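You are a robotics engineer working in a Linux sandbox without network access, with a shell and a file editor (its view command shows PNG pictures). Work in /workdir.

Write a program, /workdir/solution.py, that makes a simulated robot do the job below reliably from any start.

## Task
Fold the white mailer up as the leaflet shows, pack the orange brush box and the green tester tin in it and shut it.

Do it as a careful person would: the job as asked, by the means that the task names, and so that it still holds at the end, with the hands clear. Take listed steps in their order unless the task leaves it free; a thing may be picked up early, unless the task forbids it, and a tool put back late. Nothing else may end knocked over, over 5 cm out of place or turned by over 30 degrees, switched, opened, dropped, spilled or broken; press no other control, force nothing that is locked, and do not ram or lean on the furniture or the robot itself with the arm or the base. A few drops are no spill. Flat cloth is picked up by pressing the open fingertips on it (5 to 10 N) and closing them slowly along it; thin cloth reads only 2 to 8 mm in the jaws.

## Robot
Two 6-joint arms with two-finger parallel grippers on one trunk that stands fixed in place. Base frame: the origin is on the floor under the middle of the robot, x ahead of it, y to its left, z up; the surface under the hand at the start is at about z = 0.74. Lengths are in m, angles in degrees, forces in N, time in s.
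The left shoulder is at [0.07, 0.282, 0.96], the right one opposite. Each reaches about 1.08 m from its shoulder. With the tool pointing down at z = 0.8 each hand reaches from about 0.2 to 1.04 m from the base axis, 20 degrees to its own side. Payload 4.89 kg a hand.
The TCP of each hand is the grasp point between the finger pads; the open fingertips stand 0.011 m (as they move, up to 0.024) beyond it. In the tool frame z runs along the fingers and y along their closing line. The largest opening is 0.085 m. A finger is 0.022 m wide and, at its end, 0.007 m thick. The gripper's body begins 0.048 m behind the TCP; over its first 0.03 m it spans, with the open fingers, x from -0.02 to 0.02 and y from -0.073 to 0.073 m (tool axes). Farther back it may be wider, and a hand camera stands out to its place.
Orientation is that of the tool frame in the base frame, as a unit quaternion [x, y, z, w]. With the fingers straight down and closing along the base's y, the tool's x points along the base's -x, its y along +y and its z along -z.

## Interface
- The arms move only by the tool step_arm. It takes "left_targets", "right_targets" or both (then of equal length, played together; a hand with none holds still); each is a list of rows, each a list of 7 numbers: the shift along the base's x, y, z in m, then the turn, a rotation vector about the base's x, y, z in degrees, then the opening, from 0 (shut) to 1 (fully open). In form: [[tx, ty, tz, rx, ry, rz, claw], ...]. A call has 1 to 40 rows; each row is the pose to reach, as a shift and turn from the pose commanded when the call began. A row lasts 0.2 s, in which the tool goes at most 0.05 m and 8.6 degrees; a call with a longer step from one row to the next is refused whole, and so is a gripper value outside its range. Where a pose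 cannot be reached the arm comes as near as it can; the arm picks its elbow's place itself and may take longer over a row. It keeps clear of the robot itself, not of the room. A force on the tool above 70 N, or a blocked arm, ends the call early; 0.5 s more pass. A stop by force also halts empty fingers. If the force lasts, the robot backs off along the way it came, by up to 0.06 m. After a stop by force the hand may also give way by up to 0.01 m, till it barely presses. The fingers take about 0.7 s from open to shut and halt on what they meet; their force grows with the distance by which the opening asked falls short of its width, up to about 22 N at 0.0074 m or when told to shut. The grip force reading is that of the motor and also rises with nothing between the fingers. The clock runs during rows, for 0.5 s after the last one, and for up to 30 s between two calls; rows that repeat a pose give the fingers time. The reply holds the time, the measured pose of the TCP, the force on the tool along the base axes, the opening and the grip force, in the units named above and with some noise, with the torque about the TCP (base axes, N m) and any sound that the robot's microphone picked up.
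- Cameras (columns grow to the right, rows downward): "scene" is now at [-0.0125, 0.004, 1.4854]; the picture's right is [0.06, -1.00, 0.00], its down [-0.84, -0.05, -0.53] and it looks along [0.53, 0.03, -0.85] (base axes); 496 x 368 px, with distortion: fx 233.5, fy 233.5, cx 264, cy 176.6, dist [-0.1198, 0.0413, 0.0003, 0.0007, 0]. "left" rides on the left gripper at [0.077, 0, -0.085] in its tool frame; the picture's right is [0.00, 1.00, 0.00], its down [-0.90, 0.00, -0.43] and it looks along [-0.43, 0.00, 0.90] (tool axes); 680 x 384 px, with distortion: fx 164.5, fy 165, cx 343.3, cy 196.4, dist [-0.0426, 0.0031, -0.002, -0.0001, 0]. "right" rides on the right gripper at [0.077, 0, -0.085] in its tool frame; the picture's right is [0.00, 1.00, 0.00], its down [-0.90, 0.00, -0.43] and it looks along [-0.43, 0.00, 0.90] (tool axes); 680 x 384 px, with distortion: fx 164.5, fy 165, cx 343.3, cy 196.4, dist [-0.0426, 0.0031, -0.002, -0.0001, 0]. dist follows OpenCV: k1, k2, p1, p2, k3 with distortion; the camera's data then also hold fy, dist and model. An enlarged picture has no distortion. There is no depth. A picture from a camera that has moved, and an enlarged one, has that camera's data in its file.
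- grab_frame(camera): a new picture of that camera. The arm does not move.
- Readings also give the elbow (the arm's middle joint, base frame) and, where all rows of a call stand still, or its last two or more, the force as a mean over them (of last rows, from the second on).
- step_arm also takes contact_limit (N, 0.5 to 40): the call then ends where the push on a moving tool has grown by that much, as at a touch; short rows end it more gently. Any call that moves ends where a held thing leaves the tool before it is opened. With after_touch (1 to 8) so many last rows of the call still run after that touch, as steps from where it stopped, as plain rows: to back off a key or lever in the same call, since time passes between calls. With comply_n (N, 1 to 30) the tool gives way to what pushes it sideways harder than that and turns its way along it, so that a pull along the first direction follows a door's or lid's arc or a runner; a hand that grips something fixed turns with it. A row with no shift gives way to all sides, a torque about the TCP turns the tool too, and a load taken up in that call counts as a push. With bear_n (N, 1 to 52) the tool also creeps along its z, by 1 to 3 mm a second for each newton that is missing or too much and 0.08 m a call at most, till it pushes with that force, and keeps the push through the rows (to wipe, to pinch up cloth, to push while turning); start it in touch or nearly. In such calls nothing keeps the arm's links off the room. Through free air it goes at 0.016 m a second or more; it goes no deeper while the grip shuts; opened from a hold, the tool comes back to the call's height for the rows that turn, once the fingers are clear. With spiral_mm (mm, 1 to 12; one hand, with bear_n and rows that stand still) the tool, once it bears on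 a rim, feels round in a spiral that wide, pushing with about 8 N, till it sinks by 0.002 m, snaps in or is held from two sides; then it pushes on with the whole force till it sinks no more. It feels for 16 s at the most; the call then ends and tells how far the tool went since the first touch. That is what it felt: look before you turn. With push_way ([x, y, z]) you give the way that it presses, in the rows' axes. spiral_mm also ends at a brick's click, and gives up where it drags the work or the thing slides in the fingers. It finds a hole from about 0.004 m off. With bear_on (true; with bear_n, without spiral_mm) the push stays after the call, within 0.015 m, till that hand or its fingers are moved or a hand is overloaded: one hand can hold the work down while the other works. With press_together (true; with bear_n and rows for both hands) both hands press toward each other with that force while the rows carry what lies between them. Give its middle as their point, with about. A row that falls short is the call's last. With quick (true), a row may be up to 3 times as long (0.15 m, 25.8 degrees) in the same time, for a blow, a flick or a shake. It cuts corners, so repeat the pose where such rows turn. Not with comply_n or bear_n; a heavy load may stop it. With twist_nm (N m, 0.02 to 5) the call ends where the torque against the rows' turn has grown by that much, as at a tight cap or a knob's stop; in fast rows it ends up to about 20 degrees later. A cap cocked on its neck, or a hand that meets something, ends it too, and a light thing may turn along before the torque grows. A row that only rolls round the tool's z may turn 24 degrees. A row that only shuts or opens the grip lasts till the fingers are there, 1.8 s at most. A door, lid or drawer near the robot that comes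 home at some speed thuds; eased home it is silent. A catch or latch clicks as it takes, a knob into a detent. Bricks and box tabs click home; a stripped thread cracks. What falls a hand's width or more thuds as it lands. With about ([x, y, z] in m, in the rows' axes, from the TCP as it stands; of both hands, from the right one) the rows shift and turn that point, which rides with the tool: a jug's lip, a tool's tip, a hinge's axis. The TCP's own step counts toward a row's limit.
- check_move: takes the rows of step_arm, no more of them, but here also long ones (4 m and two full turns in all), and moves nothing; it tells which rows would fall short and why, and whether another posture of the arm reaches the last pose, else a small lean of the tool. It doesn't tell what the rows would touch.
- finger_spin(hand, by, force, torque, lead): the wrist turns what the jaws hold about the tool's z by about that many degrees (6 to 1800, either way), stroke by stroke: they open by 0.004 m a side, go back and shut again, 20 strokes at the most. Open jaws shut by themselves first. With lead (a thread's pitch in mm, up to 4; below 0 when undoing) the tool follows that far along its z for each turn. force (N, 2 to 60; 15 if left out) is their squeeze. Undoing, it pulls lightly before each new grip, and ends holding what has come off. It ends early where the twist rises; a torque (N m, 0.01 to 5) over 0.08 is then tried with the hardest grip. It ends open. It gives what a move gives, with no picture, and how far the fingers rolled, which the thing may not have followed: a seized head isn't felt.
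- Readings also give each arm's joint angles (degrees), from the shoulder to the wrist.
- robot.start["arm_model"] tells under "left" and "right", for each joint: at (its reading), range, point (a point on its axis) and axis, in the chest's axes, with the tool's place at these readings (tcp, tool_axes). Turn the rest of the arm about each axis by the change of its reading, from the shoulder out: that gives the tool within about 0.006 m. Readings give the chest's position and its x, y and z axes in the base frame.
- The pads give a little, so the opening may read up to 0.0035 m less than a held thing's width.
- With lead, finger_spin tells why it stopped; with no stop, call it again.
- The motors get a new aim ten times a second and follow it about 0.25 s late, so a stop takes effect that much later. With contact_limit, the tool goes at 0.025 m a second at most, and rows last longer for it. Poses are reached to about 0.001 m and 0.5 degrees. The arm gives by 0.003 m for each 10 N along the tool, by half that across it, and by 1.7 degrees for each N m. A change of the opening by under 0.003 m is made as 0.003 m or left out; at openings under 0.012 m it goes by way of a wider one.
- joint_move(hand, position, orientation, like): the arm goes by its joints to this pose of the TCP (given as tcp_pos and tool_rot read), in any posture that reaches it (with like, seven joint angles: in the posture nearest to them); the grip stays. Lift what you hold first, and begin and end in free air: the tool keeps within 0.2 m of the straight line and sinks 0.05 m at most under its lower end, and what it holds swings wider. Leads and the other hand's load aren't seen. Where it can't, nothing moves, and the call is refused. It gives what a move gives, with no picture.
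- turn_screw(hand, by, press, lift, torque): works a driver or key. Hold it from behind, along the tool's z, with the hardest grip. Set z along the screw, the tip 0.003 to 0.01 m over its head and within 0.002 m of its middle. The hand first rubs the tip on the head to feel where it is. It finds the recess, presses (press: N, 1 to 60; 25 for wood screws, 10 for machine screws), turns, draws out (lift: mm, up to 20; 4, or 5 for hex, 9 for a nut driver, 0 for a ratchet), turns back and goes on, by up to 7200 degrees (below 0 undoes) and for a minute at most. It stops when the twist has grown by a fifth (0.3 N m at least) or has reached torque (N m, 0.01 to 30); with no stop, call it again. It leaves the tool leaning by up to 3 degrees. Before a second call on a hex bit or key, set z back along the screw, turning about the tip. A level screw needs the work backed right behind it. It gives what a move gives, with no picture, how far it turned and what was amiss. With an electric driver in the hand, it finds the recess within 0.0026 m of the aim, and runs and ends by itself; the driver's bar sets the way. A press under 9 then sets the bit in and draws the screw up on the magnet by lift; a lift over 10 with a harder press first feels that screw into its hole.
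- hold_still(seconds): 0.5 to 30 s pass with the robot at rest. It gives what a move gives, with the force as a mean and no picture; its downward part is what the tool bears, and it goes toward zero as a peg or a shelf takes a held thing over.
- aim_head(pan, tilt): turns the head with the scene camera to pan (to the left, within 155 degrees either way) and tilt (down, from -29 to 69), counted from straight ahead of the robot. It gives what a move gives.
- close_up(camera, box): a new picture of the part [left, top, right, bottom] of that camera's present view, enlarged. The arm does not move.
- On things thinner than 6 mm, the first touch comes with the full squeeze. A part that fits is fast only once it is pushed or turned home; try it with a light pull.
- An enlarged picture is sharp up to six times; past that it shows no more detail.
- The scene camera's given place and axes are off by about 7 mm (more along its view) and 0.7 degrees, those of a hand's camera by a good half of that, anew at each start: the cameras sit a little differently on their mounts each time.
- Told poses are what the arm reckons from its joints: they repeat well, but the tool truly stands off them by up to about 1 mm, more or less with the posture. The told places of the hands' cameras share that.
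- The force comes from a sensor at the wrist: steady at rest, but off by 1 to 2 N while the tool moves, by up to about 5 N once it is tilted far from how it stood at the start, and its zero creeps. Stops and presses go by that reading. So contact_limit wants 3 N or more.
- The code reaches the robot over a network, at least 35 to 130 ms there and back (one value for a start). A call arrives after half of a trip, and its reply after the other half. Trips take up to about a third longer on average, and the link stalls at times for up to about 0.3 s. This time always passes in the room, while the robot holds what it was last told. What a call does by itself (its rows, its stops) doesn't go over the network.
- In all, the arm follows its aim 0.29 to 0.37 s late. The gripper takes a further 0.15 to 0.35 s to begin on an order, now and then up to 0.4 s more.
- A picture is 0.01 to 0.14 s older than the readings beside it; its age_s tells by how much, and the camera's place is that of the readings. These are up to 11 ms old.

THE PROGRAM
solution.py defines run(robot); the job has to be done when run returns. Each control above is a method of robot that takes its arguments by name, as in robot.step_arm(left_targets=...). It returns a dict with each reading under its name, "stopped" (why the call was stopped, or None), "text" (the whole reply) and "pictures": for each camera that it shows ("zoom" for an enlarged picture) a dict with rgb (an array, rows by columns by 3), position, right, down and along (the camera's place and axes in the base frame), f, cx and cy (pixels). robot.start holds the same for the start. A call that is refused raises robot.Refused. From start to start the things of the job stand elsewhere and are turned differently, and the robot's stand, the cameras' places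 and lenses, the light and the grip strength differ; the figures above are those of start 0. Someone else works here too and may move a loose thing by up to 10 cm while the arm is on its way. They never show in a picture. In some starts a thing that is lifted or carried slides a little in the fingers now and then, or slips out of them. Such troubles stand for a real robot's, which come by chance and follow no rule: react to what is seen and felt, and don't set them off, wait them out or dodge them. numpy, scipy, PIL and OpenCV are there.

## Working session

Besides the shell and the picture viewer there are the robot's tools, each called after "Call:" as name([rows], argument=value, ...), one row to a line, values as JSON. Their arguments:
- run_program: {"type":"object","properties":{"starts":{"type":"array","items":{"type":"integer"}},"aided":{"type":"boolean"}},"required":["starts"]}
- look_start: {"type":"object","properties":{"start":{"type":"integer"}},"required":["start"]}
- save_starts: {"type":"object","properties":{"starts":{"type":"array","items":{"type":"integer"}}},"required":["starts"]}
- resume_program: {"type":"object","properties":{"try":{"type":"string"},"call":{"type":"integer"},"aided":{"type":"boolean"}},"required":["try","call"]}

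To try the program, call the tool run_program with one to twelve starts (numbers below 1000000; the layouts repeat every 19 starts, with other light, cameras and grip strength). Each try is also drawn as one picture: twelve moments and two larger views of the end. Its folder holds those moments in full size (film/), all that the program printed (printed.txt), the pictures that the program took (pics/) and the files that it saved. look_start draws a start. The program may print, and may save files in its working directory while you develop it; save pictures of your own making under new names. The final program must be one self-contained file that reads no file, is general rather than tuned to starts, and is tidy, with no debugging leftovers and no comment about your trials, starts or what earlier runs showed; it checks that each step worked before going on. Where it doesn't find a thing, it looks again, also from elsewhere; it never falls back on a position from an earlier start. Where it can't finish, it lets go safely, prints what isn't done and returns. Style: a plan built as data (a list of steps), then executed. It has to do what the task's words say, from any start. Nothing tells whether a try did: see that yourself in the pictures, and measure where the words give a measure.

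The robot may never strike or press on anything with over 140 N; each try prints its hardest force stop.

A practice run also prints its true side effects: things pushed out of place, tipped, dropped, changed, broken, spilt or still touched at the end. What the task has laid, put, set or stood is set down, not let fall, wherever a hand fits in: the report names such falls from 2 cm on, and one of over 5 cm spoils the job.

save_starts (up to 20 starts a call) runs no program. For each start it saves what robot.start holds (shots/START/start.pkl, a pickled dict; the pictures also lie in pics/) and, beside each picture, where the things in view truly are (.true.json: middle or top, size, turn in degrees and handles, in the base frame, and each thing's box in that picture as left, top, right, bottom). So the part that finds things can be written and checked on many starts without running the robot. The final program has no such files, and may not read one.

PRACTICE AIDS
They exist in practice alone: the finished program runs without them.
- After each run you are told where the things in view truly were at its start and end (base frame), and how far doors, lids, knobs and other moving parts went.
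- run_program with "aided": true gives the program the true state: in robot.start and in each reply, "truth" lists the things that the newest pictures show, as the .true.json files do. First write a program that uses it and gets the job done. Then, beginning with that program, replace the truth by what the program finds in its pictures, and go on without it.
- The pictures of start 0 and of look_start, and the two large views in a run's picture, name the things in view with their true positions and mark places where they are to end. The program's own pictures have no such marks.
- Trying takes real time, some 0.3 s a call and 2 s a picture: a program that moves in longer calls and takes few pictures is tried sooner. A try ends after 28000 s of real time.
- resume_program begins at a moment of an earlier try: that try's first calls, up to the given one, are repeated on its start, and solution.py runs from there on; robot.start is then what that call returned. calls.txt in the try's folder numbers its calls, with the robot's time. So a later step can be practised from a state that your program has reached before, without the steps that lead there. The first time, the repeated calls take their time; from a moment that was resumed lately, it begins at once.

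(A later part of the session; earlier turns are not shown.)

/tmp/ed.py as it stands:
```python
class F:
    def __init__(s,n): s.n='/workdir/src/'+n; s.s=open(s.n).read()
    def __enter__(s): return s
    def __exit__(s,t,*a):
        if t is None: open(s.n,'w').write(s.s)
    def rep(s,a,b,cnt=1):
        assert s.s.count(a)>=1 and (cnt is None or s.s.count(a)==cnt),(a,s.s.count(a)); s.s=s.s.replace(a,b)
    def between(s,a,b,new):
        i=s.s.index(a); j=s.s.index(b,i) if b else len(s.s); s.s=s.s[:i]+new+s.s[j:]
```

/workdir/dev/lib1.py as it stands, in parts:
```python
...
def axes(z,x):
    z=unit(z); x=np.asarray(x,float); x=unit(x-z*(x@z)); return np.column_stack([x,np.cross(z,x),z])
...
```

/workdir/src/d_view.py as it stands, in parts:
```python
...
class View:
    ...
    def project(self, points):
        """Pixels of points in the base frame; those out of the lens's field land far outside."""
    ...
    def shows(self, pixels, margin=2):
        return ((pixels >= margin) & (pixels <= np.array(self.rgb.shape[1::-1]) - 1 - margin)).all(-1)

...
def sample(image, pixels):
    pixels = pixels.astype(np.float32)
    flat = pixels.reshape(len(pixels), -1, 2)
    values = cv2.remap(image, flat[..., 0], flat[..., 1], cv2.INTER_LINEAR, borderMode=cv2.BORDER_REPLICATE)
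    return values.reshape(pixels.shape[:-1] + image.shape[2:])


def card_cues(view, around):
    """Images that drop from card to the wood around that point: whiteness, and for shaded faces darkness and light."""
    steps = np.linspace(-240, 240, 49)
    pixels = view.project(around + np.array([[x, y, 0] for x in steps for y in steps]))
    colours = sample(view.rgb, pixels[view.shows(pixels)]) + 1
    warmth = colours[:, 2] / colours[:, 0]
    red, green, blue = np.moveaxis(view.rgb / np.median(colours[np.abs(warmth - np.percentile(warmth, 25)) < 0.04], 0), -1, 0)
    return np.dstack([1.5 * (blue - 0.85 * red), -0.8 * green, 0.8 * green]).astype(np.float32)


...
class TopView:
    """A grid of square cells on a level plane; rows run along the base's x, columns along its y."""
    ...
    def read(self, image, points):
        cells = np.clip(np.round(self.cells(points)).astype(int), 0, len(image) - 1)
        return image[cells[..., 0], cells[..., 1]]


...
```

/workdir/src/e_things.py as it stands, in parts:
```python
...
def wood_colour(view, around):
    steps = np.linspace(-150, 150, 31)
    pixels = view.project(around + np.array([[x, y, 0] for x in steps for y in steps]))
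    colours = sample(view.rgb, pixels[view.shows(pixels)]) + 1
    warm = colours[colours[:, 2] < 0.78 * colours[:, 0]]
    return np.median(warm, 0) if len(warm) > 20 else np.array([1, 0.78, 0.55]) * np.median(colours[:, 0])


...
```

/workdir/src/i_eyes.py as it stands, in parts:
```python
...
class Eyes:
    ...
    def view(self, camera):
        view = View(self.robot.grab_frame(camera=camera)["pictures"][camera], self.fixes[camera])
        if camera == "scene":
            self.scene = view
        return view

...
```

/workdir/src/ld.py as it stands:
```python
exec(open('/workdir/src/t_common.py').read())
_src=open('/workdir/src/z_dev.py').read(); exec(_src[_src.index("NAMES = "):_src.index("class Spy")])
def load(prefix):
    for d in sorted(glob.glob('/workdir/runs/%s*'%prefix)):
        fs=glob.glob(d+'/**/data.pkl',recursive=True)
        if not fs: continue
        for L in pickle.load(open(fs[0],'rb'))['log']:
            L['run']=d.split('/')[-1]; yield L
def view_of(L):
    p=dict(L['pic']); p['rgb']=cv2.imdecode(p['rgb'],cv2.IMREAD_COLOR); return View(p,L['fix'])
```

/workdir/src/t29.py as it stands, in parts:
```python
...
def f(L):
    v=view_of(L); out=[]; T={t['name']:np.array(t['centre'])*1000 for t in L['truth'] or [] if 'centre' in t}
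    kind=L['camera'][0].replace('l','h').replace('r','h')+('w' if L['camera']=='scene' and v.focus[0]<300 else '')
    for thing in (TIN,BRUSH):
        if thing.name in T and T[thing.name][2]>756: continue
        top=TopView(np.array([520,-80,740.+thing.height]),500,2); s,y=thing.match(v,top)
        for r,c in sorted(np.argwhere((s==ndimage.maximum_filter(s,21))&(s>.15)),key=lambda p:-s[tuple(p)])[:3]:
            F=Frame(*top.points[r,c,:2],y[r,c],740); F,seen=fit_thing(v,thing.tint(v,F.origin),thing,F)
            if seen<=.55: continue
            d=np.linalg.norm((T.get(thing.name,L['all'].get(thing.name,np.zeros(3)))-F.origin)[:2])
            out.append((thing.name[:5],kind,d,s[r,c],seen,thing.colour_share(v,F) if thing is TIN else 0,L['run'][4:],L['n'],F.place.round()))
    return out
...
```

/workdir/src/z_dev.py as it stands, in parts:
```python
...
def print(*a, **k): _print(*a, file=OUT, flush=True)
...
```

```bash
cd /workdir/src; cat > /tmp/e6.py <<'EOF'
exec(open('/tmp/ed.py').read())
with F('d_view.py') as f:
    f.between('def card_cues(','    warmth =','''def colours_around(view, middle, half):
    """Colours of the table within half of that point; where the view shows little of it, of the whole picture."""
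    steps = np.linspace(-half, half, 41)
    pixels = view.project(middle + np.array([[x, y, 0] for x in steps for y in steps]))
    pixels = pixels[view.shows(pixels)]
    return 1 + (sample(view.rgb, pixels) if len(pixels) > 50 else view.rgb[::8, ::8].reshape(-1, 3))


def card_cues(view, around):
    """Images that drop from card to the wood around that point: whiteness, and for shaded faces darkness and light."""
    colours = colours_around(view, around, 240)
''')
with F('e_things.py') as f:
    f.between('    steps = np.linspace(-150','    warm = ','    colours = colours_around(view, around, 150)\n')
with F('t29.py') as f:
    f.rep("top=TopView(np.array([520,-80,740.+thing.height]),500,2);","ax=v.axes[:,2]; mid=v.eye+ax*(740-v.eye[2])/ax[2]; top=TopView(np.array([520,-80,740.+thing.height]),500,2) if kind=='sw' else TopView(mid+thing.height*Z,300,2);")
EOF
python3 /tmp/e6.py; time timeout 570 python3 t29.py 0.3
```

```text
248
green sw true 5 min [0.79 1.   0.09] p10 [0.86 1.   0.14] max [1.31 1.   0.64]
green sw false 2 min [0.84 0.67 0.  ] p10 [0.86 0.67 0.  ] max [1.02 0.71 0.  ]
green s true 72 min [0.68 1.   0.17] p10 [1.24 1.   0.81] max [1.75 1.   1.  ]
green s false 4 min [0.83 0.91 0.89] p10 [0.93 0.94 0.92] max [1.24 1.   1.  ]
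green h true 18 min [0.84 0.6  0.48] p10 [1.1  0.95 0.51] max [1.6 1.  1. ]
green h false 3 min [0.31 0.58 0.13] p10 [0.48 0.66 0.27] max [1.32 1.   1.  ]
orang sw true 4 min [0.37 1.   0.  ] p10 [0.38 1.   0.  ] max [0.58 1.   0.  ]
orang sw false 4 min [0.19 0.67 0.  ] p10 [0.21 0.67 0.  ] max [0.46 0.87 0.  ]
orang s true 71 min [0.38 0.82 0.  ] p10 [0.51 0.92 0.  ] max [0.9 1.  0. ]
orang s false 18 min [0.19 0.57 0.  ] p10 [0.2  0.57 0.  ] max [0.86 1.   0.  ]
orang h true 15 min [0.33 0.9  0.  ] p10 [0.76 0.92 0.  ] max [0.99 1.   0.  ]
orang h false 2 min [0.17 0.57 0.  ] p10 [0.19 0.57 0.  ] max [0.3  0.65 0.  ]
('green', 'h') [10.14  1.32  1.    1.  ] start9 29 [663. 165. -90.]
('green', 's') [10.15  1.24  1.    0.98] start5 31 [544. 267. -90.]
('green', 's') [23.78  1.21  1.    1.  ] start4 40 [681. 262. -90.]
('green', 'h') [15.68  1.15  1.    0.8 ] start8 58 [602. 238. -90.]
('green', 's') [23.79  1.18  0.91  0.89] start4 45 [681. 262. -90.]
('orang', 's') [13.54  0.86  1.    0.  ] start4 39 [ 573. -181.   -4.]
('green', 's') [15.08  0.83  1.    1.  ] start15 31 [323. 308. -90.]
('orang', 's') [13.43  0.73  1.    0.  ] start4 45 [ 574. -182.   -4.]
real	0m53.692s
user	1m38.702s
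sys	0m1.248s
```

```bash
cd /workdir/src; python3 - <<'EOF'
import pickle,numpy as np
R=pickle.load(open('/tmp/R.pkl','rb'))
for r in sorted([r for r in R if r[2]>=35],key=lambda r:(r[0],-r[3]*r[4]))[:14]: print(r[:2],np.round(r[2:6],2),*r[6:])
for r in sorted([r for r in R if r[2]<35],key=lambda r:r[3]*r[4])[:4]: print('T',r[:2],np.round(r[2:6],2),*r[6:])
EOF
```

```text
('green', 'sw') [8.3441e+02 1.0200e+00 7.1000e-01 0.0000e+00] start34 197 [ 244. -375.  -90.]
('green', 'sw') [56.63  0.84  0.67  0.  ] start26 34 [500. 160. -90.]
('green', 'h') [63.52  0.31  0.58  0.13] start0 409 [461.  62. -90.]
('orang', 'sw') [4.1032e+02 3.1000e-01 7.7000e-01 0.0000e+00] start37 34 [ 302. -588.  -86.]
('orang', 's') [6.29e+02 2.90e-01 8.00e-01 0.00e+00] start14 36 [ 508.  283. -151.]
('orang', 'sw') [4.2713e+02 2.6000e-01 8.7000e-01 0.0000e+00] start34 197 [ 299. -557.  -91.]
('orang', 'h') [194.56   0.3    0.57   0.  ] start17 303 [450. 191. -90.]
('orang', 's') [6.3731e+02 2.8000e-01 5.7000e-01 0.0000e+00] start14 36 [ 460.  258. -154.]
('orang', 's') [6.3878e+02 2.6000e-01 5.7000e-01 0.0000e+00] start33 37 [ 455.  256. -149.]
('orang', 's') [6.2718e+02 2.0000e-01 7.0000e-01 0.0000e+00] start14 75 [ 539.  299. -152.]
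('orang', 's') [5.2147e+02 2.4000e-01 5.7000e-01 0.0000e+00] start34 172 [ 805.  244. -171.]
('orang', 's') [6.2773e+02 1.9000e-01 7.2000e-01 0.0000e+00] start14 87 [ 542.  301. -150.]
('orang', 's') [6.2794e+02 2.0000e-01 6.5000e-01 0.0000e+00] start14 124 [ 526.  292. -152.]
('orang', 'sw') [2.8562e+02 1.9000e-01 6.7000e-01 0.0000e+00] start26 34 [ 301. -560.  -91.]
T ('orang', 'h') [3.38 0.33 0.92 0.  ] start4 53 [ 576. -195.   -5.]
T ('orang', 'sw') [14.66  0.46  0.67  0.  ] start16 34 [ 573. -388. -121.]
T ('orang', 's') [28.7   0.55  0.6   0.  ] start10 31 [ 443. -297.  -73.]
T ('orang', 'sw') [2.27 0.37 1.   0.  ] start34 197 [ 507. -182.  -94.]
```

```bash
cd /workdir/src; ls; wc -l [a-k]_*.py; cat build.py; cat show.sh
```

```text
a_geo.py
avg.npy
b_arms.py
build.py
c_card.py
cache_0.pkl
cache_1.pkl
cache_10.pkl
cache_11.pkl
cache_12.pkl
cache_13.pkl
cache_14.pkl
cache_15.pkl
cache_16.pkl
cache_17.pkl
cache_18.pkl
cache_2.pkl
cache_3.pkl
cache_4.pkl
cache_5.pkl
cache_6.pkl
cache_7.pkl
cache_8.pkl
cache_9.pkl
cal.pkl
d_view.py
e_things.py
f_table.py
g_poses.py
h_layout.py
i_eyes.py
j_job.py
k_run.py
ld.py
mk.sh
show.sh
spots.pkl
t1.py
t10.py
t11.py
t12.py
t13.py
t14.py
t15.py
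t16.py
t17.py
t18.py
t19.py
t2.py
t20.py
t21.py
t22.py
t23.py
t24.py
t25.py
t26.py
t27.py
t28.py
t29.py
t3.py
t4.py
t5.py
t6.py
t7.py
t8.py
t9.py
t_common.py
x1.py
x2.py
x_collect.py
z_dev.py
  129 a_geo.py
  128 b_arms.py
  104 c_card.py
  293 d_view.py
  126 e_things.py
   86 f_table.py
  115 g_poses.py
  195 h_layout.py
   33 i_eyes.py
  539 j_job.py
   66 k_run.py
 1814 total
#!/usr/bin/env python3
"""build.py [final] | [cheat] [last=N] [from=RUNPREFIX:STEP] [extra=file]"""
import sys,glob,pickle,py_compile
a=dict((x.split('=')+[True])[:2] for x in sys.argv[1:])
src=''.join(open(f).read() for f in sorted(glob.glob('/workdir/src/[a-p]_*.py')))
if 'final' not in a:
    res=None
    if 'from' in a:
        r,k=a['from'].split(':'); d=glob.glob('/workdir/runs/'+r+'*')[0]; D=pickle.load(open(glob.glob(d+'/**/data.pkl',recursive=True)[0],'rb'))
        n,S=D['states'][int(k)]; res=(int(k),S,D['blob']); print(d,'call',n)
    src+='\nCHEAT=%s; LAST=%s; SNAP=%s\nRESUME=%s\n'%('cheat' in a,a.get('last',99),a.get('snap',()),repr(res).replace('np.float64','float'))+open('/workdir/src/z_dev.py').read()
    if 'extra' in a: src+=open(a['extra']).read()
open('/workdir/solution.py','w').write(src); py_compile.compile('/workdir/solution.py',doraise=True); print(src.count('\n'),'lines')
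#!/bin/bash
# show.sh RUN: the odd lines of each log
for d in /workdir/runs/$1_*; do echo "== ${d##*/} $(grep -c ' ok F' $d/log.txt) ok; $(grep -o 'F[0-9]*@[0-9]*' $d/log.txt | sort -t F -k2 -n | tail -1); clicks $(grep -o click $d/log.txt | wc -l); $(grep '^END' $d/log.txt | grep -oE '(lid|flap|real) -?[0-9]+' | tr '\n' ' ') $(grep -E '^[0-9]+ #' $d/log.txt | tail -1 | cut -d' ' -f2,3)"
python3 - $d/log.txt <<'PY'
import sys,re
last={}
for l in open(sys.argv[1]):
    l=l.rstrip()
    if re.match(r'\d+ #',l):
        last={}
        if 'FAILED' in l: print('  ',l[:100])
    elif l.startswith('  look'):
        e=[abs(float(x)) for x in re.search(r'\[(.*?)\]',l).group(1).split()]; d=l.split('|')[1].split()
        rep=d and d[0] in last
        if max(e[0],e[1],2*e[2])>3 or rep: print('  ',*( [last[d[0]]] if rep else []),l.strip()[:110])
        if d: last[d[0]]='(was '+' '.join(d)+')'
    elif l.startswith(('END','  set down','  blank','  packed True','  shut')) or 'heard: click' in l: pass
    elif l.startswith('  find') and 'NONE' not in l and max(abs(float(x)) for x in re.search(r'\[(.*?)\]',l).group(1).split())<12: pass
    else: print('  ',l.strip()[:150])
PY
done
```

```bash
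cd /workdir/src; cat a_geo.py b_arms.py c_card.py
```

```text
"""Folds the white mailer, packs the brush box and the tester tin in it, and shuts it.

Lengths are in mm, angles in degrees, forces in N. Work on the mailer is written in its own
frame: the origin is on the table under the middle of its floor, u points to its right as seen
from its front, v toward its lid and z up.
"""
import math
from collections import namedtuple
from functools import partial

import cv2
import numpy as np
from scipy import ndimage
from scipy.spatial.transform import Rotation

HANDS = ("left", "right")
SIDE = {"left": -1, "right": 1}
OTHER = {"left": "right", "right": "left"}
U, V, Z = np.eye(3)


class Trouble(Exception):
    """Something kept a step from going as planned."""


# ---------------------------------------------------------------- geometry

def unit(vector):
    vector = np.asarray(vector, float)
    return vector / np.linalg.norm(vector, axis=-1, keepdims=True)


def cos(angle):
    return np.cos(np.radians(angle))


def sin(angle):
    return np.sin(np.radians(angle))


def wrap(angle, period=360):
    return (angle + period / 2) % period - period / 2


def rot(axis, angle):
    x, y, z = unit(axis)
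    cross = np.array([[0, -z, y], [z, 0, -x], [-y, x, 0]])
    return np.eye(3) + sin(angle) * cross + (1 - cos(angle)) * cross @ cross


def turn_between(start, end):
    return Rotation.from_matrix(end @ start.T).as_rotvec(degrees=True)


def tool(lean_u=0, lean_v=0, camera=-90):
    """Axes of a downward tool with its camera at that azimuth, leant toward +u, then toward +v."""
    side = np.array([cos(camera), sin(camera), 0])
    return rot(U, -lean_v) @ rot(V, lean_u) @ np.column_stack([side, np.cross(-Z, side), -Z])


def tip_reach(opening):
    """How far the fingertips stand beyond the TCP."""
    return math.sqrt(57.5 ** 2 - (opening / 2 - 5.7) ** 2) - 33


class Pose:
    """The point midway between the fingertips, the tool's axes and the opening."""

    def __init__(self, tip, axes, opening=0):
        self.tip, self.axes, self.opening = np.array(tip, float), axes, float(opening)

    def by(self, u=0, v=0, z=0):
        return Pose(self.tip + (u, v, z), self.axes, self.opening)

    def at_height(self, z):
        return self.by(z=z - self.tip[2])

    def opened(self, opening):
        return Pose(self.tip, self.axes, opening)

    def back(self, distance):
        return self.by(*-distance * self.axes[:, 2])

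    def turned(self, axis, angle, about):
        turn = rot(axis, angle)
        return Pose(about + turn @ (self.tip - about), turn @ self.axes, self.opening)

    def of(self, hand):
        """This pose of the right hand as it is, or mirrored for the left hand."""
        flip = np.array([SIDE[hand], 1, 1])
        return Pose(self.tip * flip, flip[:, None] * self.axes * (1, SIDE[hand], 1), self.opening)

    def toward(self, other, share):
        turn = Rotation.from_rotvec(share * turn_between(self.axes, other.axes), degrees=True)
        return Pose(self.tip + share * (other.tip - self.tip), turn.as_matrix() @ self.axes,
                    self.opening + share * (other.opening - self.opening))

    @property
    def tcp(self):
        return self.tip - tip_reach(self.opening) * self.axes[:, 2]


class Frame:
    """A level frame on the table; yaw is the heading of its u axis in the base frame."""

    def __init__(self, x, y, yaw, z):
        self.origin, self.yaw, self.axes = np.array([x, y, z], float), float(yaw), rot(Z, yaw)

    @property
    def place(self):
        return np.array([*self.origin[:2], self.yaw])

    def to_base(self, points):
        return self.origin + np.asarray(points, float) @ self.axes.T

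    def from_base(self, points):
        return (np.asarray(points, float) - self.origin) @ self.axes

    def pose_to_base(self, pose):
        return Pose(self.to_base(pose.tip), self.axes @ pose.axes, pose.opening)

    def pose_from_base(self, pose):
        return Pose(self.from_base(pose.tip), self.axes.T @ pose.axes, pose.opening)



def gap_between(first, second):
    """How far apart two frames are, a degree counting as 2.5 mm."""
    return np.linalg.norm((second.place - first.place) * (1, 1, 2.5))

# ---------------------------------------------------------------- the arms

FULL_OPENING = 85
TRAVEL_HEIGHT = 235


class Arms:
    """Moves the hands along poses that are given in self.frame."""

    def __init__(self, robot, table):
        self.robot, self.reading = robot, robot.start
        self.frame = Frame(0, 0, -90, table)
        self.aims = {hand: self.measured(hand) for hand in HANDS}
        self.loads, self.clicks = {}, 0

    def take(self, reply):
        self.reading = reply
        self.clicks += sum(line.count("click") for line in reply["text"].splitlines() if "heard" in line)
        return reply

    def opening(self, hand):
        return min(FULL_OPENING, 1000 * self.reading[hand + "_opening"])

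    def measured(self, hand):
        axes = Rotation.from_quat(self.reading[hand + "_tool_rot"]).as_matrix()
        tcp, opening = 1000 * np.array(self.reading[hand + "_tcp_pos"]), self.opening(hand)
        return Pose(tcp + tip_reach(opening) * axes[:, 2], axes, opening)

    def at(self, hand):
        """The pose that the hand was last sent to."""
        return self.frame.pose_from_base(self.aims[hand])

    def felt(self, hand):
        """The pose that the hand has."""
        return self.frame.pose_from_base(self.measured(hand))

    def force(self, hand):
        return self.reading[hand + "_force"] @ self.frame.axes

    def adopt(self, hand):
        """Count further moves from where the hand is, keeping the opening asked."""
        real, asked = self.measured(hand), self.aims[hand].opening
        self.aims[hand] = Pose(real.tcp + tip_reach(asked) * real.axes[:, 2], real.axes, asked)

    def rows(self, hand, path, step, turn):
        rows, last = [], self.aims[hand]
        for pose in map(self.frame.pose_to_base, path):
            length = max(np.linalg.norm(pose.tip - last.tip), np.linalg.norm(pose.tcp - last.tcp))
            angle = np.linalg.norm(turn_between(last.axes, pose.axes))
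            count = math.ceil(max(length / step, angle / turn, 0.5) - 1e-6)
            rows += [last.toward(pose, (i + 1) / count) for i in range(count)]
            last = pose
        return rows

    def targets(self, hand, rows):
        start = self.aims[hand]
        return [[*map(float, (row.tcp - start.tcp) / 1000), *map(float, turn_between(start.axes, row.axes)),
                 float(np.clip(row.opening / FULL_OPENING, 0, 1))] for row in rows]

    def move(self, hand, *path, step=30, turn=8, **options):
        """Go along the path. Tells whether a touch that was asked for ended the move."""
        rows = self.rows(hand, path, step, turn)
        for _ in range(len(rows) // 20 + 5):
            targets = self.targets(hand, rows[:40])
            while max(np.linalg.norm(target[3:6]) for target in targets) > 150:
                targets.pop()
            sent = rows[:len(targets)]
            stopped = self.take(self.robot.step_arm(**{hand + "_targets": targets}, **options))["stopped"]
            done = int(np.argmin([np.linalg.norm(row.tcp - self.measured(hand).tcp) for row in sent])) if stopped else len(sent)
            self.aims[hand] = sent[min(done, len(sent) - 1)]
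            if stopped or "bear_n" in options:
                self.adopt(hand)
            self.check_loads()
            if stopped and "as much as was asked" in stopped:
                return True
            if stopped and "held thing" not in stopped:
                raise Trouble(f"the {hand} hand was stopped: {stopped}")
            rows = rows[done:]
            if not rows:
                return False
        raise Trouble(f"the {hand} hand was stopped again and again")

    def check_loads(self):
        for hand, least in list(self.loads.items()):
            if self.opening(hand) < least:
                del self.loads[hand]
                raise Trouble(f"the {hand} hand has lost what it held")

    def travel(self, hand, *path, **options):
        """Go through free air and make sure that the hand has arrived."""
        for _ in range(3):
            self.move(hand, *path, **options)
            self.adopt(hand)
            if np.linalg.norm(self.at(hand).tip - path[-1].tip) < 2.5:
                return
            path = path[-1:]
        raise Trouble(f"the {hand} hand does not reach its place")

    def grasp(self, hand, opening, least, most):
        """Shut the fingers toward that opening on what must keep them between least and most apart."""
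        self.move(hand, *[self.at(hand).opened(opening)] * 5)
        self.loads[hand] = least
        if not least < self.opening(hand) < most:
            raise Trouble(f"the {hand} hand does not hold what it should")

    def release(self, hand, opening):
        self.loads.pop(hand, None)
        self.move(hand, *[self.at(hand).opened(opening)] * 4)

    def bear(self, hand, force, way, *path, **options):
        """Push that hard along way, where the hand is or while it follows the path."""
        way = [float(part) for part in self.frame.axes @ way]
        self.move(hand, *(path or [self.at(hand)] * 8), bear_n=force, push_way=way, **options)

    def wait(self, seconds):
        self.take(self.robot.hold_still(seconds=seconds))

    def come(self, hand, *path, **options):
        """From the hand's resting place, come down from above to the first pose and go on."""
        self.travel(hand, path[0].at_height(max(TRAVEL_HEIGHT, path[0].tip[2])), *path, **options)

    def rest(self, hand):
        """Go up, and to the side where the hand hides nothing from the head."""
        aside = Pose([420, -420 * SIDE[hand], self.frame.origin[2] + TRAVEL_HEIGHT], tool(camera=180), FULL_OPENING)
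        here = self.at(hand)
        self.travel(hand, here.at_height(max(TRAVEL_HEIGHT, here.tip[2])), self.frame.pose_from_base(aside), step=45)


# ---------------------------------------------------------------- the mailer's shape

CARD = 1.6
Panel = namedtuple("Panel", "parent hinge outward outline")


def symmetric(half):
    return half + [(-u, v) for u, v in reversed(half)]


def cut_blank():
    """The panels of the flat blank, each after the one that it hangs on."""
    panels = {
        "floor": Panel(None, None, None, symmetric([(85.8, -53.5), (85.8, 53.5)])),
        "front": Panel("floor", (0, -53.5), (0, -1), symmetric(
            [(83.4, -53.5), (83.4, -106.7), (11, -106.7), (9, -100.4), (3.8, -96.4)])),
        "back": Panel("floor", (0, 53.5), (0, 1), symmetric([(83.4, 53.5), (83.4, 107.5)])),
        "lid": Panel("back", (0, 107.5), (0, 1), symmetric([(77.4, 107.5), (77.4, 212)])),
        "flap": Panel("lid", (0, 212), (0, 1), symmetric(
            [(72.8, 212), (72.8, 237.5), (71, 245), (67, 252), (60, 257), (51.5, 259)])),
    }
    ear = [(83.4, 55.3), (127.5, 55.3), (131.4, 59), (131.4, 89.2), (107.2, 103.4), (83.4, 105)]
    parts = (
        ("front ear", "front", 83.4, [(u, -v) for u, v in ear]),
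        ("back ear", "back", 83.4, ear),
        ("outer", "floor", 85.8, [(85.8, -54), (139.8, -54), (139.8, 54), (85.8, 54)]),
        ("top", "{} outer", 139.8, [(139.8, -51), (144.6, -51), (144.6, 51), (139.8, 51)]),
        ("inner", "{} top", 144.6, [(144.6, -51), (195.5, -48), (195.5, 48), (144.6, 51)]),
        ("wing", "lid", 77.4, [(77.4, 109.2), (84, 110.1), (92.2, 114), (99, 119.5), (106.7, 128),
                               (115.5, 140.8), (122.2, 152.6), (122.2, 190), (77.4, 206)]),
    )
    for hand, side in SIDE.items():
        for name, parent, hinge, outline in parts:
            panels[f"{hand} {name}"] = Panel(parent.format(hand), (side * hinge, 0), (side, 0),
                                             [(side * u, v) for u, v in outline])
    return panels


PANELS = cut_blank()
PANEL_MAP_CORNER = np.array([-210, -120])


def draw_panels():
    """The number of the panel at each point of the flat blank, at two cells a mm; -1 beside it."""
    cells = np.full((780, 840), -1, np.int32)
    for number, panel in enumerate(PANELS.values()):
        cv2.fillPoly(cells, [np.round(32 * (panel.outline - PANEL_MAP_CORNER)).astype(np.int32)], number, shift=4)
    return cells


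PANEL_MAP = draw_panels()


def panel_at(points):
    cells = np.round(2 * (points[..., :2] - PANEL_MAP_CORNER)).astype(int)
    return PANEL_MAP[np.clip(cells[..., 1], 0, 779), np.clip(cells[..., 0], 0, 839)]


def sample_outline(outline, spacing):
    """Points along a polygon, clear of its corners, and the outward direction at each."""
    corners = np.array(outline, float)
    sense = np.sign(cv2.contourArea(corners.astype(np.float32), oriented=True))
    points, outward = [], []
    for start, end in zip(corners, np.roll(corners, -1, 0)):
        count = round(np.linalg.norm(end - start) / spacing)
        along = unit(end - start)
        points += [[*(start + (end - start) * (i + 0.5) / count), 0] for i in range(count)]
        outward += [[sense * along[1], -sense * along[0], 0]] * count
    return np.array(points), np.array(outward)


def sample_rims():
    rims = [sample_outline(panel.outline, 6) for panel in PANELS.values()]
    points, outward = (np.vstack(part) for part in zip(*rims))
    owner = np.repeat(np.arange(len(rims)), [len(rim[0]) for rim in rims])
    return points, outward, owner, panel_at(points + outward) < 0


RIM_POINTS, RIM_OUTWARD, RIM_PANEL, RIM_CUT = sample_rims()


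def fold(angles):
    """The turn and the shift that take each panel's middle plane to its folded place."""
    placed = {"floor": (np.eye(3), CARD / 2 * Z)}
    for name, panel in list(PANELS.items())[1:]:
        turn, shift = placed[panel.parent]
        bend = rot([panel.outward[1], -panel.outward[0], 0], angles.get(name, 0))
        hinge = np.array([*panel.hinge, 0])
        placed[name] = (turn @ bend, turn @ (hinge - bend @ hinge) + shift)
    return tuple(np.array(part) for part in zip(*placed.values()))


def locked_angles(hand):
    """The angles of the panels that this side's wall holds fast once its tabs are home."""
    names = ["front", "back", *(f"{hand} {part}" for part in ("front ear", "back ear", "outer", "top", "inner"))]
    return dict.fromkeys(names, 89.5)


def swinging(angles):
    """Those of the folded panels that may give a little."""
    held = {name for hand in HANDS for name in locked_angles(hand) if locked_angles(hand).items() <= angles.items()}
    return [name for name in angles if name not in held and not name.endswith(("top", "inner"))]
```

```bash
cd /workdir/src; cat d_view.py e_things.py
```

```text
# ---------------------------------------------------------------- pictures

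class View:
    """A picture with its camera; fix is a shift and a turn of the camera along its own axes."""

    def __init__(self, picture, fix=np.zeros(6)):
        self.picture = picture
        self.rgb = np.asarray(picture["rgb"], np.float32)
        self.focus = np.array([picture["f"], picture.get("fy", picture["f"])])
        self.middle = np.array([picture["cx"], picture["cy"]]) - 0.5
        self.correct(fix)

    def correct(self, fix):
        axes = np.column_stack([self.picture[name] for name in ("right", "down", "along")])
        self.eye = 1000 * np.array(self.picture["position"]) + axes @ fix[:3]
        self.axes = axes @ Rotation.from_rotvec(fix[3:], degrees=True).as_matrix()

    def project(self, points):
        """Pixels of points in the base frame; those out of the lens's field land far outside."""
        seen = (points - self.eye) @ self.axes
        flat = seen[..., :2] / np.maximum(seen[..., 2:], 1e-3)
        r2 = (flat ** 2).sum(-1, keepdims=True)
        if self.picture.get("dist") is not None:
            k1, k2, p1, p2, k3 = self.picture["dist"]
            flat = (flat * (1 + k1 * r2 + k2 * r2 ** 2 + k3 * r2 ** 3 + 2 * flat @ [[p2], [p1]]) + r2 * [p2, p1])
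        return np.where(r2 < 6, self.middle + self.focus * flat, -1e4)

    def shows(self, pixels, margin=2):
        return ((pixels >= margin) & (pixels <= np.array(self.rgb.shape[1::-1]) - 1 - margin)).all(-1)

    def scale(self, points):
        """Pixels a mm at these points."""
        return self.focus[0] / np.linalg.norm(points - self.eye, axis=-1)


def sample(image, pixels):
    pixels = pixels.astype(np.float32)
    flat = pixels.reshape(len(pixels), -1, 2)
    values = cv2.remap(image, flat[..., 0], flat[..., 1], cv2.INTER_LINEAR, borderMode=cv2.BORDER_REPLICATE)
    return values.reshape(pixels.shape[:-1] + image.shape[2:])


def colours_around(view, middle, half):
    """Colours of the table within half of that point; where the view shows little of it, of the whole picture."""
    steps = np.linspace(-half, half, 41)
    pixels = view.project(middle + np.array([[x, y, 0] for x in steps for y in steps]))
    pixels = pixels[view.shows(pixels)]
    return 1 + (sample(view.rgb, pixels) if len(pixels) > 50 else view.rgb[::8, ::8].reshape(-1, 3))


def card_cues(view, around):
    """Images that drop from card to the wood around that point: whiteness, and for shaded faces darkness and light."""
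    colours = colours_around(view, around, 240)
    warmth = colours[:, 2] / colours[:, 0]
    red, green, blue = np.moveaxis(view.rgb / np.median(colours[np.abs(warmth - np.percentile(warmth, 25)) < 0.04], 0), -1, 0)
    return np.dstack([1.5 * (blue - 0.85 * red), -0.8 * green, 0.8 * green]).astype(np.float32)


Edges = namedtuple("Edges", "points along outward channels", defaults=[1])


def edge_normals(view, edges):
    pixels = view.project(edges.points)
    along = unit(view.project(edges.points + edges.along) - pixels + 1e-9)
    normals = along[:, ::-1] * (1, -1)
    sense = np.sign(((view.project(edges.points + edges.outward) - pixels) * normals).sum(-1))
    return pixels, along, normals * sense[:, None]


def trace_edges(view, image, edges, span):
    """Seeks, within span mm across each edge, where the image drops outward in any of that edge's channels.

    Gives the pixels found, the edges' normals in the picture and the heights of the drops.
    """
    pixels, along, normals = edge_normals(view, edges)
    spans = np.maximum(span * view.scale(edges.points), 1.5)
    reach = math.ceil(spans.max()) + 3
    across = np.arange(-reach, reach + 0.25, 0.5)
    lines = pixels[:, None] + across[:, None] * normals[:, None]
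    profile = np.mean([sample(image, lines + shift * along[:, None]) for shift in (-1.5, 0, 1.5)], 0)
    drop = (np.atleast_3d(-8 * ndimage.gaussian_filter1d(profile, 1.2, axis=1, order=1)) * edges.channels).max(2)
    peaks = (drop >= np.roll(drop, 1, 1)) & (drop > np.roll(drop, -1, 1)) & (np.abs(across) <= spans[:, None])
    merit = np.where(peaks, np.sqrt(np.maximum(drop, 0)) * (1 - 0.5 * (across / spans[:, None]) ** 2), 0)
    best = np.clip(merit.argmax(1), 1, len(across) - 2)
    before, height, after = (drop[np.arange(len(best)), best + i] for i in (-1, 0, 1))
    offset = across[best] + 0.25 * np.clip((after - before) / np.maximum(2 * height - before - after, 1e-6), -1, 1)
    found = (merit.max(1) > 0) & view.shows(pixels, 4)
    return pixels + offset[:, None] * normals, normals, np.where(found, height, 0)


def settle(values, prior, spread, misfit):
    """A few robust Gauss-Newton steps; misfit gives residuals in units of their expected size."""
    values = np.array(values, float)
    for _ in range(3):
        residual = misfit(values)
        slopes = np.column_stack([(misfit(values + 0.02 * step) - residual) / 0.02 for step in np.eye(len(values))])
        weighted = slopes.T / (1 + residual ** 2 / 4)
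        values -= np.linalg.solve(weighted @ slopes + np.diag(spread ** -2.0),
                                  weighted @ residual + (values - prior) / spread ** 2)
    return values


def mailer_edges(frame, angles, eye, chosen=None):
    """The rims of the faces turned to the eye that have wood or a cut face beyond, and which rim points these are.

    Down on the table, an end of darkness is the rim of a shadow and not of the card.
    """
    turns, shifts = fold(angles)
    eye = frame.from_base(eye)
    turn, normal = turns[RIM_PANEL], turns[RIM_PANEL, :, 2]
    points = np.einsum("nij,nj->ni", turn, RIM_POINTS) + shifts[RIM_PANEL]
    outward = np.einsum("nij,nj->ni", turn, RIM_OUTWARD)
    sight = unit(eye - points)
    facing = (normal * sight).sum(-1)
    points = points + CARD / 2 * np.sign(facing)[:, None] * normal
    along = np.cross(normal, outward)
    beyond = np.cross(along, sight) * np.sign(facing)[:, None]
    if chosen is None:
        def covered(probes, from_distance):
            start = np.einsum("pij,npi->npj", turns, probes[:, None] - shifts)
            way = np.einsum("pij,ni->npj", turns, sight)
            distance = -start[..., 2] / np.where(np.abs(way[..., 2]) < 1e-6, 1e-6, way[..., 2])
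            hit = panel_at(start + distance[..., None] * way) == np.arange(len(turns))
            return (hit & (distance > from_distance) & (RIM_PANEL[:, None] != np.arange(len(turns)))).any(1)

        cut_face_shows = RIM_CUT & ((outward * sight).sum(-1) > 0.35)
        chosen = ((np.abs(facing) > 0.06) & ~covered(points - 1.5 * beyond, 1.5) & ~covered(points + beyond, 4)
                  & (cut_face_shows | ~(covered(points + 1.5 * beyond, -1e3) | covered(points + 4 * beyond, -1e3))))
    channels = points[chosen, None, 2:] > (-np.inf, 6, -np.inf)
    return Edges(frame.to_base(points[chosen]), along[chosen] @ frame.axes.T, beyond[chosen] @ frame.axes.T, channels), chosen


class TopView:
    """A grid of square cells on a level plane; rows run along the base's x, columns along its y."""

    def __init__(self, middle, half, cell):
        self.cell = cell
        steps = np.arange(-half, half + cell / 2, cell)
        self.points = np.stack([*np.meshgrid(middle[0] + steps, middle[1] + steps, indexing="ij"),
                                np.full((len(steps),) * 2, middle[2])], -1)
        self.corner = self.points[0, 0]

    def draw(self, view, image):
        """The image laid on the plane, and where the view shows the plane."""
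        blur = 0.4 * self.cell * view.scale(self.points.mean((0, 1)))
        pixels = view.project(self.points)
        return sample(cv2.GaussianBlur(image, (0, 0), blur), pixels), view.shows(pixels)

    def cells(self, points):
        return (points[..., :2] - self.corner[:2]) / self.cell

    def read(self, image, points):
        cells = np.clip(np.round(self.cells(points)).astype(int), 0, len(image) - 1)
        return image[cells[..., 0], cells[..., 1]]


def search_mailer(view, cues, frame, angles, reach, turn):
    """The few frames within reach and turn of this one where the picture's lines run most like the mailer's."""
    cell, half = 4, 68
    top = TopView(frame.origin, cell * (half + reach // cell), cell)
    image, shown = top.draw(view, cues)
    slopes = np.gradient(image, axis=0) + 1j * np.gradient(image, axis=1)
    lines = (slopes ** 2).sum(-1) * ndimage.binary_erosion(shown)
    lines = lines / (np.abs(lines) + 0.06 ** 2)
    lines = cv2.GaussianBlur(np.dstack([lines.real, lines.imag]).astype(np.float32), (0, 0), 0.8)

    def on_table(points):
        rays = points - view.eye
        return (view.eye + rays * (frame.origin[2] - view.eye[2]) / rays[:, 2:] - frame.origin)[:, :2]

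    scores, frames = [], []
    for yaw in frame.yaw + np.arange(-turn, turn + 1, 3):
        edges, _ = mailer_edges(Frame(*frame.origin[:2], yaw, frame.origin[2]), angles, view.eye)
        places = on_table(edges.points)
        across = (unit(on_table(edges.points + edges.along) - places + 1e-9) @ (1j, -1)) ** 2
        pattern = np.zeros((2 * half + 1, 2 * half + 1, 2), np.float32)
        np.add.at(pattern, tuple(np.clip(np.round(places / cell).astype(int) + half, 0, 2 * half).T),
                  np.column_stack([across.real, across.imag]) / len(places))
        match = cv2.matchTemplate(lines, pattern, cv2.TM_CCORR)
        row, column = np.unravel_index(match.argmax(), match.shape)
        scores.append(match.max())
        frames.append(Frame(*top.points[row + half, column + half, :2], wrap(yaw + 90) - 90, frame.origin[2]))
    peaks = np.flatnonzero(scores == ndimage.maximum_filter1d(scores, 5))
    return [frames[i] for i in sorted(peaks, key=lambda i: -scores[i])[:3]]


EDGE_DROP = 0.12


def fit_mailer(view, cues, frame, angles, loose=()):
    """Refines the frame, and the angles of the loose panels, on the edges."""
    def unpack(values):
        return Frame(*values[:3], frame.origin[2]), {**angles, **dict(zip(loose, values[3:]))}

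    prior = np.array([*frame.place, *[angles.get(name, 0) for name in loose], 0])
    values, spread = prior, np.array([20, 20, 10, *[4] * len(loose), 0.1])
    for span in (9, 5, 3, 2):
        edges, chosen = mailer_edges(*unpack(values), view.eye)
        found, normals, drop = trace_edges(view, cues, edges, span)
        weight = np.clip(drop / EDGE_DROP - 1, 0, 1) / (0.15 * span * view.scale(edges.points))

        def misfit(trial):
            points = mailer_edges(*unpack(trial), view.eye, chosen)[0].points
            return weight * (((view.project(points) - found) * normals).sum(-1) + trial[-1])

        values = settle(values, prior, spread, misfit)
    return unpack(values)


def edge_support(view, cues, frame, angles, span=2):
    """For each rim point: 1 where its edge is seen, -1 where it is missing, 0 where none is due."""
    edges, chosen = mailer_edges(frame, angles, view.eye)
    drop = trace_edges(view, cues, edges, span)[2]
    support = np.zeros(len(chosen))
    support[chosen] = np.clip(drop / EDGE_DROP - 2, -1, 1) * view.shows(view.project(edges.points), 4)
    return support


def find_mailer(view, cues, frame, angles, reach, turn):
    fits = [fit_mailer(view, cues, start, angles)[0]
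            for start in (frame, *search_mailer(view, cues, frame, angles, reach, turn))]
    return max(fits, key=lambda fit: edge_support(view, cues, fit, angles).sum())


def fold_choices(name):
    """The ways in which a step can leave this panel and those that move with it."""
    if name.endswith("outer"):
        return [{name: outer, name.replace("outer", "top"): roll, name.replace("outer", "inner"): roll}
                for outer in range(0, 91, 5) for roll in (0, 30, 55, 75, 90)]
    if name == "lid":
        return [{name: lid, "flap": flap} for lid in range(-3, 91, 3) for flap in (62, min(105, 90 + 0.7 * (90 - lid)))]
    return [{name: angle} for angle in np.arange(-10, 76 if name == "flap" else 106, 2.5)]


def seek_fold(view, cues, frame, angles, name):
    return max(({**angles, **choice} for choice in fold_choices(name)),
               key=lambda trial: edge_support(view, cues, frame, trial, 3).sum())


def read_mailer(view, frame, angles, doubtful, reach, turn):
    """The mailer's frame and angles, seeking the doubtful ones anew, and the share of its edges that is seen."""
    cues, results = card_cues(view, frame.origin), []
    for place in (find_mailer(view, cues, frame, angles, reach, turn), frame)[:1 + bool(doubtful)]:
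        folds = angles
        for _ in range(1 + bool(doubtful)):
            for name in doubtful:
                folds = seek_fold(view, cues, place, folds, name)
            if doubtful:
                place = find_mailer(view, cues, place, folds, 40, 9)
            place, folds = fit_mailer(view, cues, place, folds, swinging(folds))
        support, due = edge_support(view, cues, place, folds), mailer_edges(place, folds, view.eye)[1]
        results.append((support.sum(), place, folds, np.mean(support[due] > 0)))
    return max(results, key=lambda result: result[0])[1:]


def calibrate(views, frame):
    """Finds how each camera sits on its mount from pictures (camera, view) of the flat blank.

    Gives the blank's frame, the cameras' fixes and the least share of edges that a picture then shows.
    """
    cameras = sorted({camera for camera, _ in views})
    cues = [card_cues(view, frame.to_base(60 * V)) for _, view in views]
    values = prior = np.array([*frame.origin, frame.yaw] + [0] * 7 * len(cameras), float)
    spread = np.concatenate([[30, 30, 0.1, 5]] + [[8, 8, 12, 0.8, 0.8, 0.8, 0.3] if camera == "scene" else
                                                [4, 4, 6, 0.4, 0.4, 0.4, 0.3] for camera in cameras])

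    def unpack(trial):
        fixes = dict(zip(cameras, trial[4:].reshape(-1, 7)))
        for camera, view in views:
            view.correct(fixes[camera][:6])
        return Frame(trial[0], trial[1], trial[3], trial[2]), fixes

    def misfit(trial):
        blank, fixes = unpack(trial)
        residuals = []
        for (camera, view), (chosen, found, normals, drop) in zip(views, marks):
            pixels = view.project(blank.to_base(RIM_POINTS[chosen] + CARD * Z))
            gaps = ((pixels - found) * normals).sum(-1) + fixes[camera][6]
            residuals.append(gaps * (drop > 2 * EDGE_DROP) / tolerance)
        return np.concatenate(residuals)

    for span, tolerances in ((9, (10, 3, 1)), (4, (1, 0.5)), (2.5, (0.3,))):
        frame, marks = unpack(values)[0], []
        for (_, view), cue in zip(views, cues):
            edges, chosen = mailer_edges(find_mailer(view, cue, frame, {}, 48, 3) if values is prior else frame, {}, view.eye)
            marks.append((chosen, *trace_edges(view, cue[..., 0], edges, span)))
        for tolerance in tolerances:
            values = settle(values, prior, spread, misfit)
    frame, fixes = unpack(values)
    supports = [edge_support(view, cue, frame, {}, 1) for (_, view), cue in zip(views, cues)]
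    return (frame, {camera: fix[:6] for camera, fix in fixes.items()},
            min(np.mean(support[support != 0] > 0) for support in supports))

# ---------------------------------------------------------------- the two things to pack

def wood_colour(view, around):
    colours = colours_around(view, around, 150)
    warm = colours[colours[:, 2] < 0.78 * colours[:, 0]]
    return np.median(warm, 0) if len(warm) > 20 else np.array([1, 0.78, 0.55]) * np.median(colours[:, 0])


def disc(radius, cell, half):
    steps = cell * np.arange(-half, half + 1)
    return np.clip((radius - np.hypot(steps[:, None], steps)) / cell + 0.5, 0, 1)


def spread_over(image, mask):
    return cv2.filter2D(image.astype(np.float32), -1, (mask / mask.sum()).astype(np.float32))


class Tin:
    """A low green cylinder with a white label on top."""

    name, length, width, height, label = "green tester tin", 54, 54, 17, 24.3
    outline = 27 * np.array([[cos(a), sin(a), 0] for a in range(0, 360, 30)])

    def tint(self, view, around):
        return view.rgb[..., 2] / (1.6 * wood_colour(view, around)[2])

    @staticmethod
    def greenness(colours, wood):
        red, green, blue = np.moveaxis(colours + 4, -1, 0)
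        return np.clip((green / red * wood[0] / wood[1] - 1.15) / 0.15, 0, 1) * np.clip((green / blue - 1.1) / 0.15, 0, 1)

    def colour_share(self, view, frame):
        """How much of the side that faces the eye is green."""
        outward = self.outline / 27
        side = frame.origin + self.outline[outward[:, :2] @ unit((view.eye - frame.origin)[:2]) > 0.3]
        pixels = view.project(side[:, None] + np.linspace(2, self.height, 6)[:, None] * Z)
        return self.greenness(sample(view.rgb, pixels), wood_colour(view, frame.origin)).max(1).mean()

    def match(self, view, top):
        """How well each cell fits as the middle of its top, and its yaw there."""
        around = top.points.mean((0, 1))
        green = self.greenness(top.draw(view, view.rgb)[0], wood_colour(view, around))
        white, shown = top.draw(view, self.tint(view, around))
        within = partial(disc, cell=top.cell, half=17)
        contrast = spread_over(white, within(22)) - 0.75 * spread_over(white, within(28) - within(24.5))
        return 2 * contrast * np.clip(spread_over(green, within(33)) / 0.1, 0, 1) * shown, np.full(white.shape, -90.0)

    def edges(self, frame, eye):
        outward = np.array([[cos(a), sin(a), 0] for a in range(0, 360, 8)])
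        return Edges(frame.origin + self.label * outward + self.height * Z, np.cross(Z, outward), outward)


class BrushBox:
    """A long orange carton with white print."""

    name, length, width, height = "orange brush box", 115, 34, 16
    corners = [(-57.5, -17), (57.5, -17), (57.5, 17), (-57.5, 17)]
    outline = np.array([[u, v, 0] for u in np.linspace(-57.5, 57.5, 7) for v in (-17, 17)])
    rim, outward = sample_outline(corners, 5)

    def tint(self, view, around):
        """How orange the picture is, with the print filled in."""
        red, green, _ = wood_colour(view, around)
        orange = (3.5 * (view.rgb[..., 0] / red - view.rgb[..., 1] / green)).astype(np.float32)
        size = 2 * math.ceil(9 * view.scale(around)) + 1
        return cv2.morphologyEx(np.clip(1.8 * cv2.GaussianBlur(orange, (0, 0), 0.7), 0, 1), cv2.MORPH_CLOSE,
                                cv2.getStructuringElement(cv2.MORPH_ELLIPSE, (size, size)))

    def match(self, view, top):
        """How well each cell fits as the middle of its top, and its yaw there."""
        orange, shown = top.draw(view, self.tint(view, top.points.mean((0, 1))))
        orange = orange * shown
        x, y = np.meshgrid(*[top.cell * np.arange(-40, 41)] * 2, indexing="ij")
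        yaws, scores = np.arange(-180, 0, 6.0), []
        for yaw in yaws:
            along, across = np.abs(x * cos(yaw) + y * sin(yaw)), np.abs(y * cos(yaw) - x * sin(yaw))
            ends = (along > 61) & (along < 76) & (across < 17)
            sides = (along < 55) & (across > 19) & (across < 32)
            scores.append(spread_over(orange, (along < 56) & (across < 16))
                          - 0.7 * spread_over(orange, ends) - 0.7 * spread_over(orange, sides))
        return np.max(scores, 0), yaws[np.argmax(scores, 0)]

    def edges(self, frame, eye):
        """Its silhouette: the foot of the sides that face the eye, the top rim of the others."""
        points, outward = frame.to_base(self.rim), self.outward @ frame.axes.T
        points[:, 2] += self.height * (((eye - points) * outward).sum(-1) < 0)
        return Edges(points, np.cross(Z, outward), outward)


TIN, BRUSH = Tin(), BrushBox()


def fit_thing(view, tint, thing, frame):
    """Refines the thing's frame on its edges; also gives the share of them that is seen."""
    def unpack(values):
        return Frame(*values[:3], frame.origin[2])

    values = prior = np.array([*frame.place, 0])
    for span in (10, 8, 4, 2.5):
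        edges = thing.edges(unpack(values), view.eye)
        found, normals, drop = trace_edges(view, tint, edges, span)
        weight = np.clip(drop / EDGE_DROP - 1, 0, 1) / (0.15 * span * view.scale(edges.points))

        def misfit(trial):
            points = thing.edges(unpack(trial), view.eye).points
            return weight * (((view.project(points) - found) * normals).sum(-1) + trial[-1])

        values = settle(values, prior, np.array([10, 10, 10, 0.5]), misfit)
    return unpack(values), np.mean(drop > 1.5 * EDGE_DROP)


def find_thing(view, thing, around, reach):
    """The thing's frame, if the view shows it within reach of that point on the table; else None."""
    top = TopView(around + thing.height * Z, reach + 80, 2)
    scores, yaws = thing.match(view, top)
    scores = scores * (np.linalg.norm((top.points - around)[..., :2], axis=-1) < reach)
    peaks = np.argwhere((scores == ndimage.maximum_filter(scores, 21)) & (scores > 0.15))
    best, best_merit = None, 0
    for row, column in sorted(peaks, key=lambda peak: -scores[tuple(peak)])[:3]:
        start = Frame(*top.points[row, column, :2], yaws[row, column], around[2])
        frame, seen = fit_thing(view, thing.tint(view, start.origin), thing, start)
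        if seen > 0.55 and seen * scores[row, column] > best_merit:
            best, best_merit = frame, seen * scores[row, column]
    return best
```

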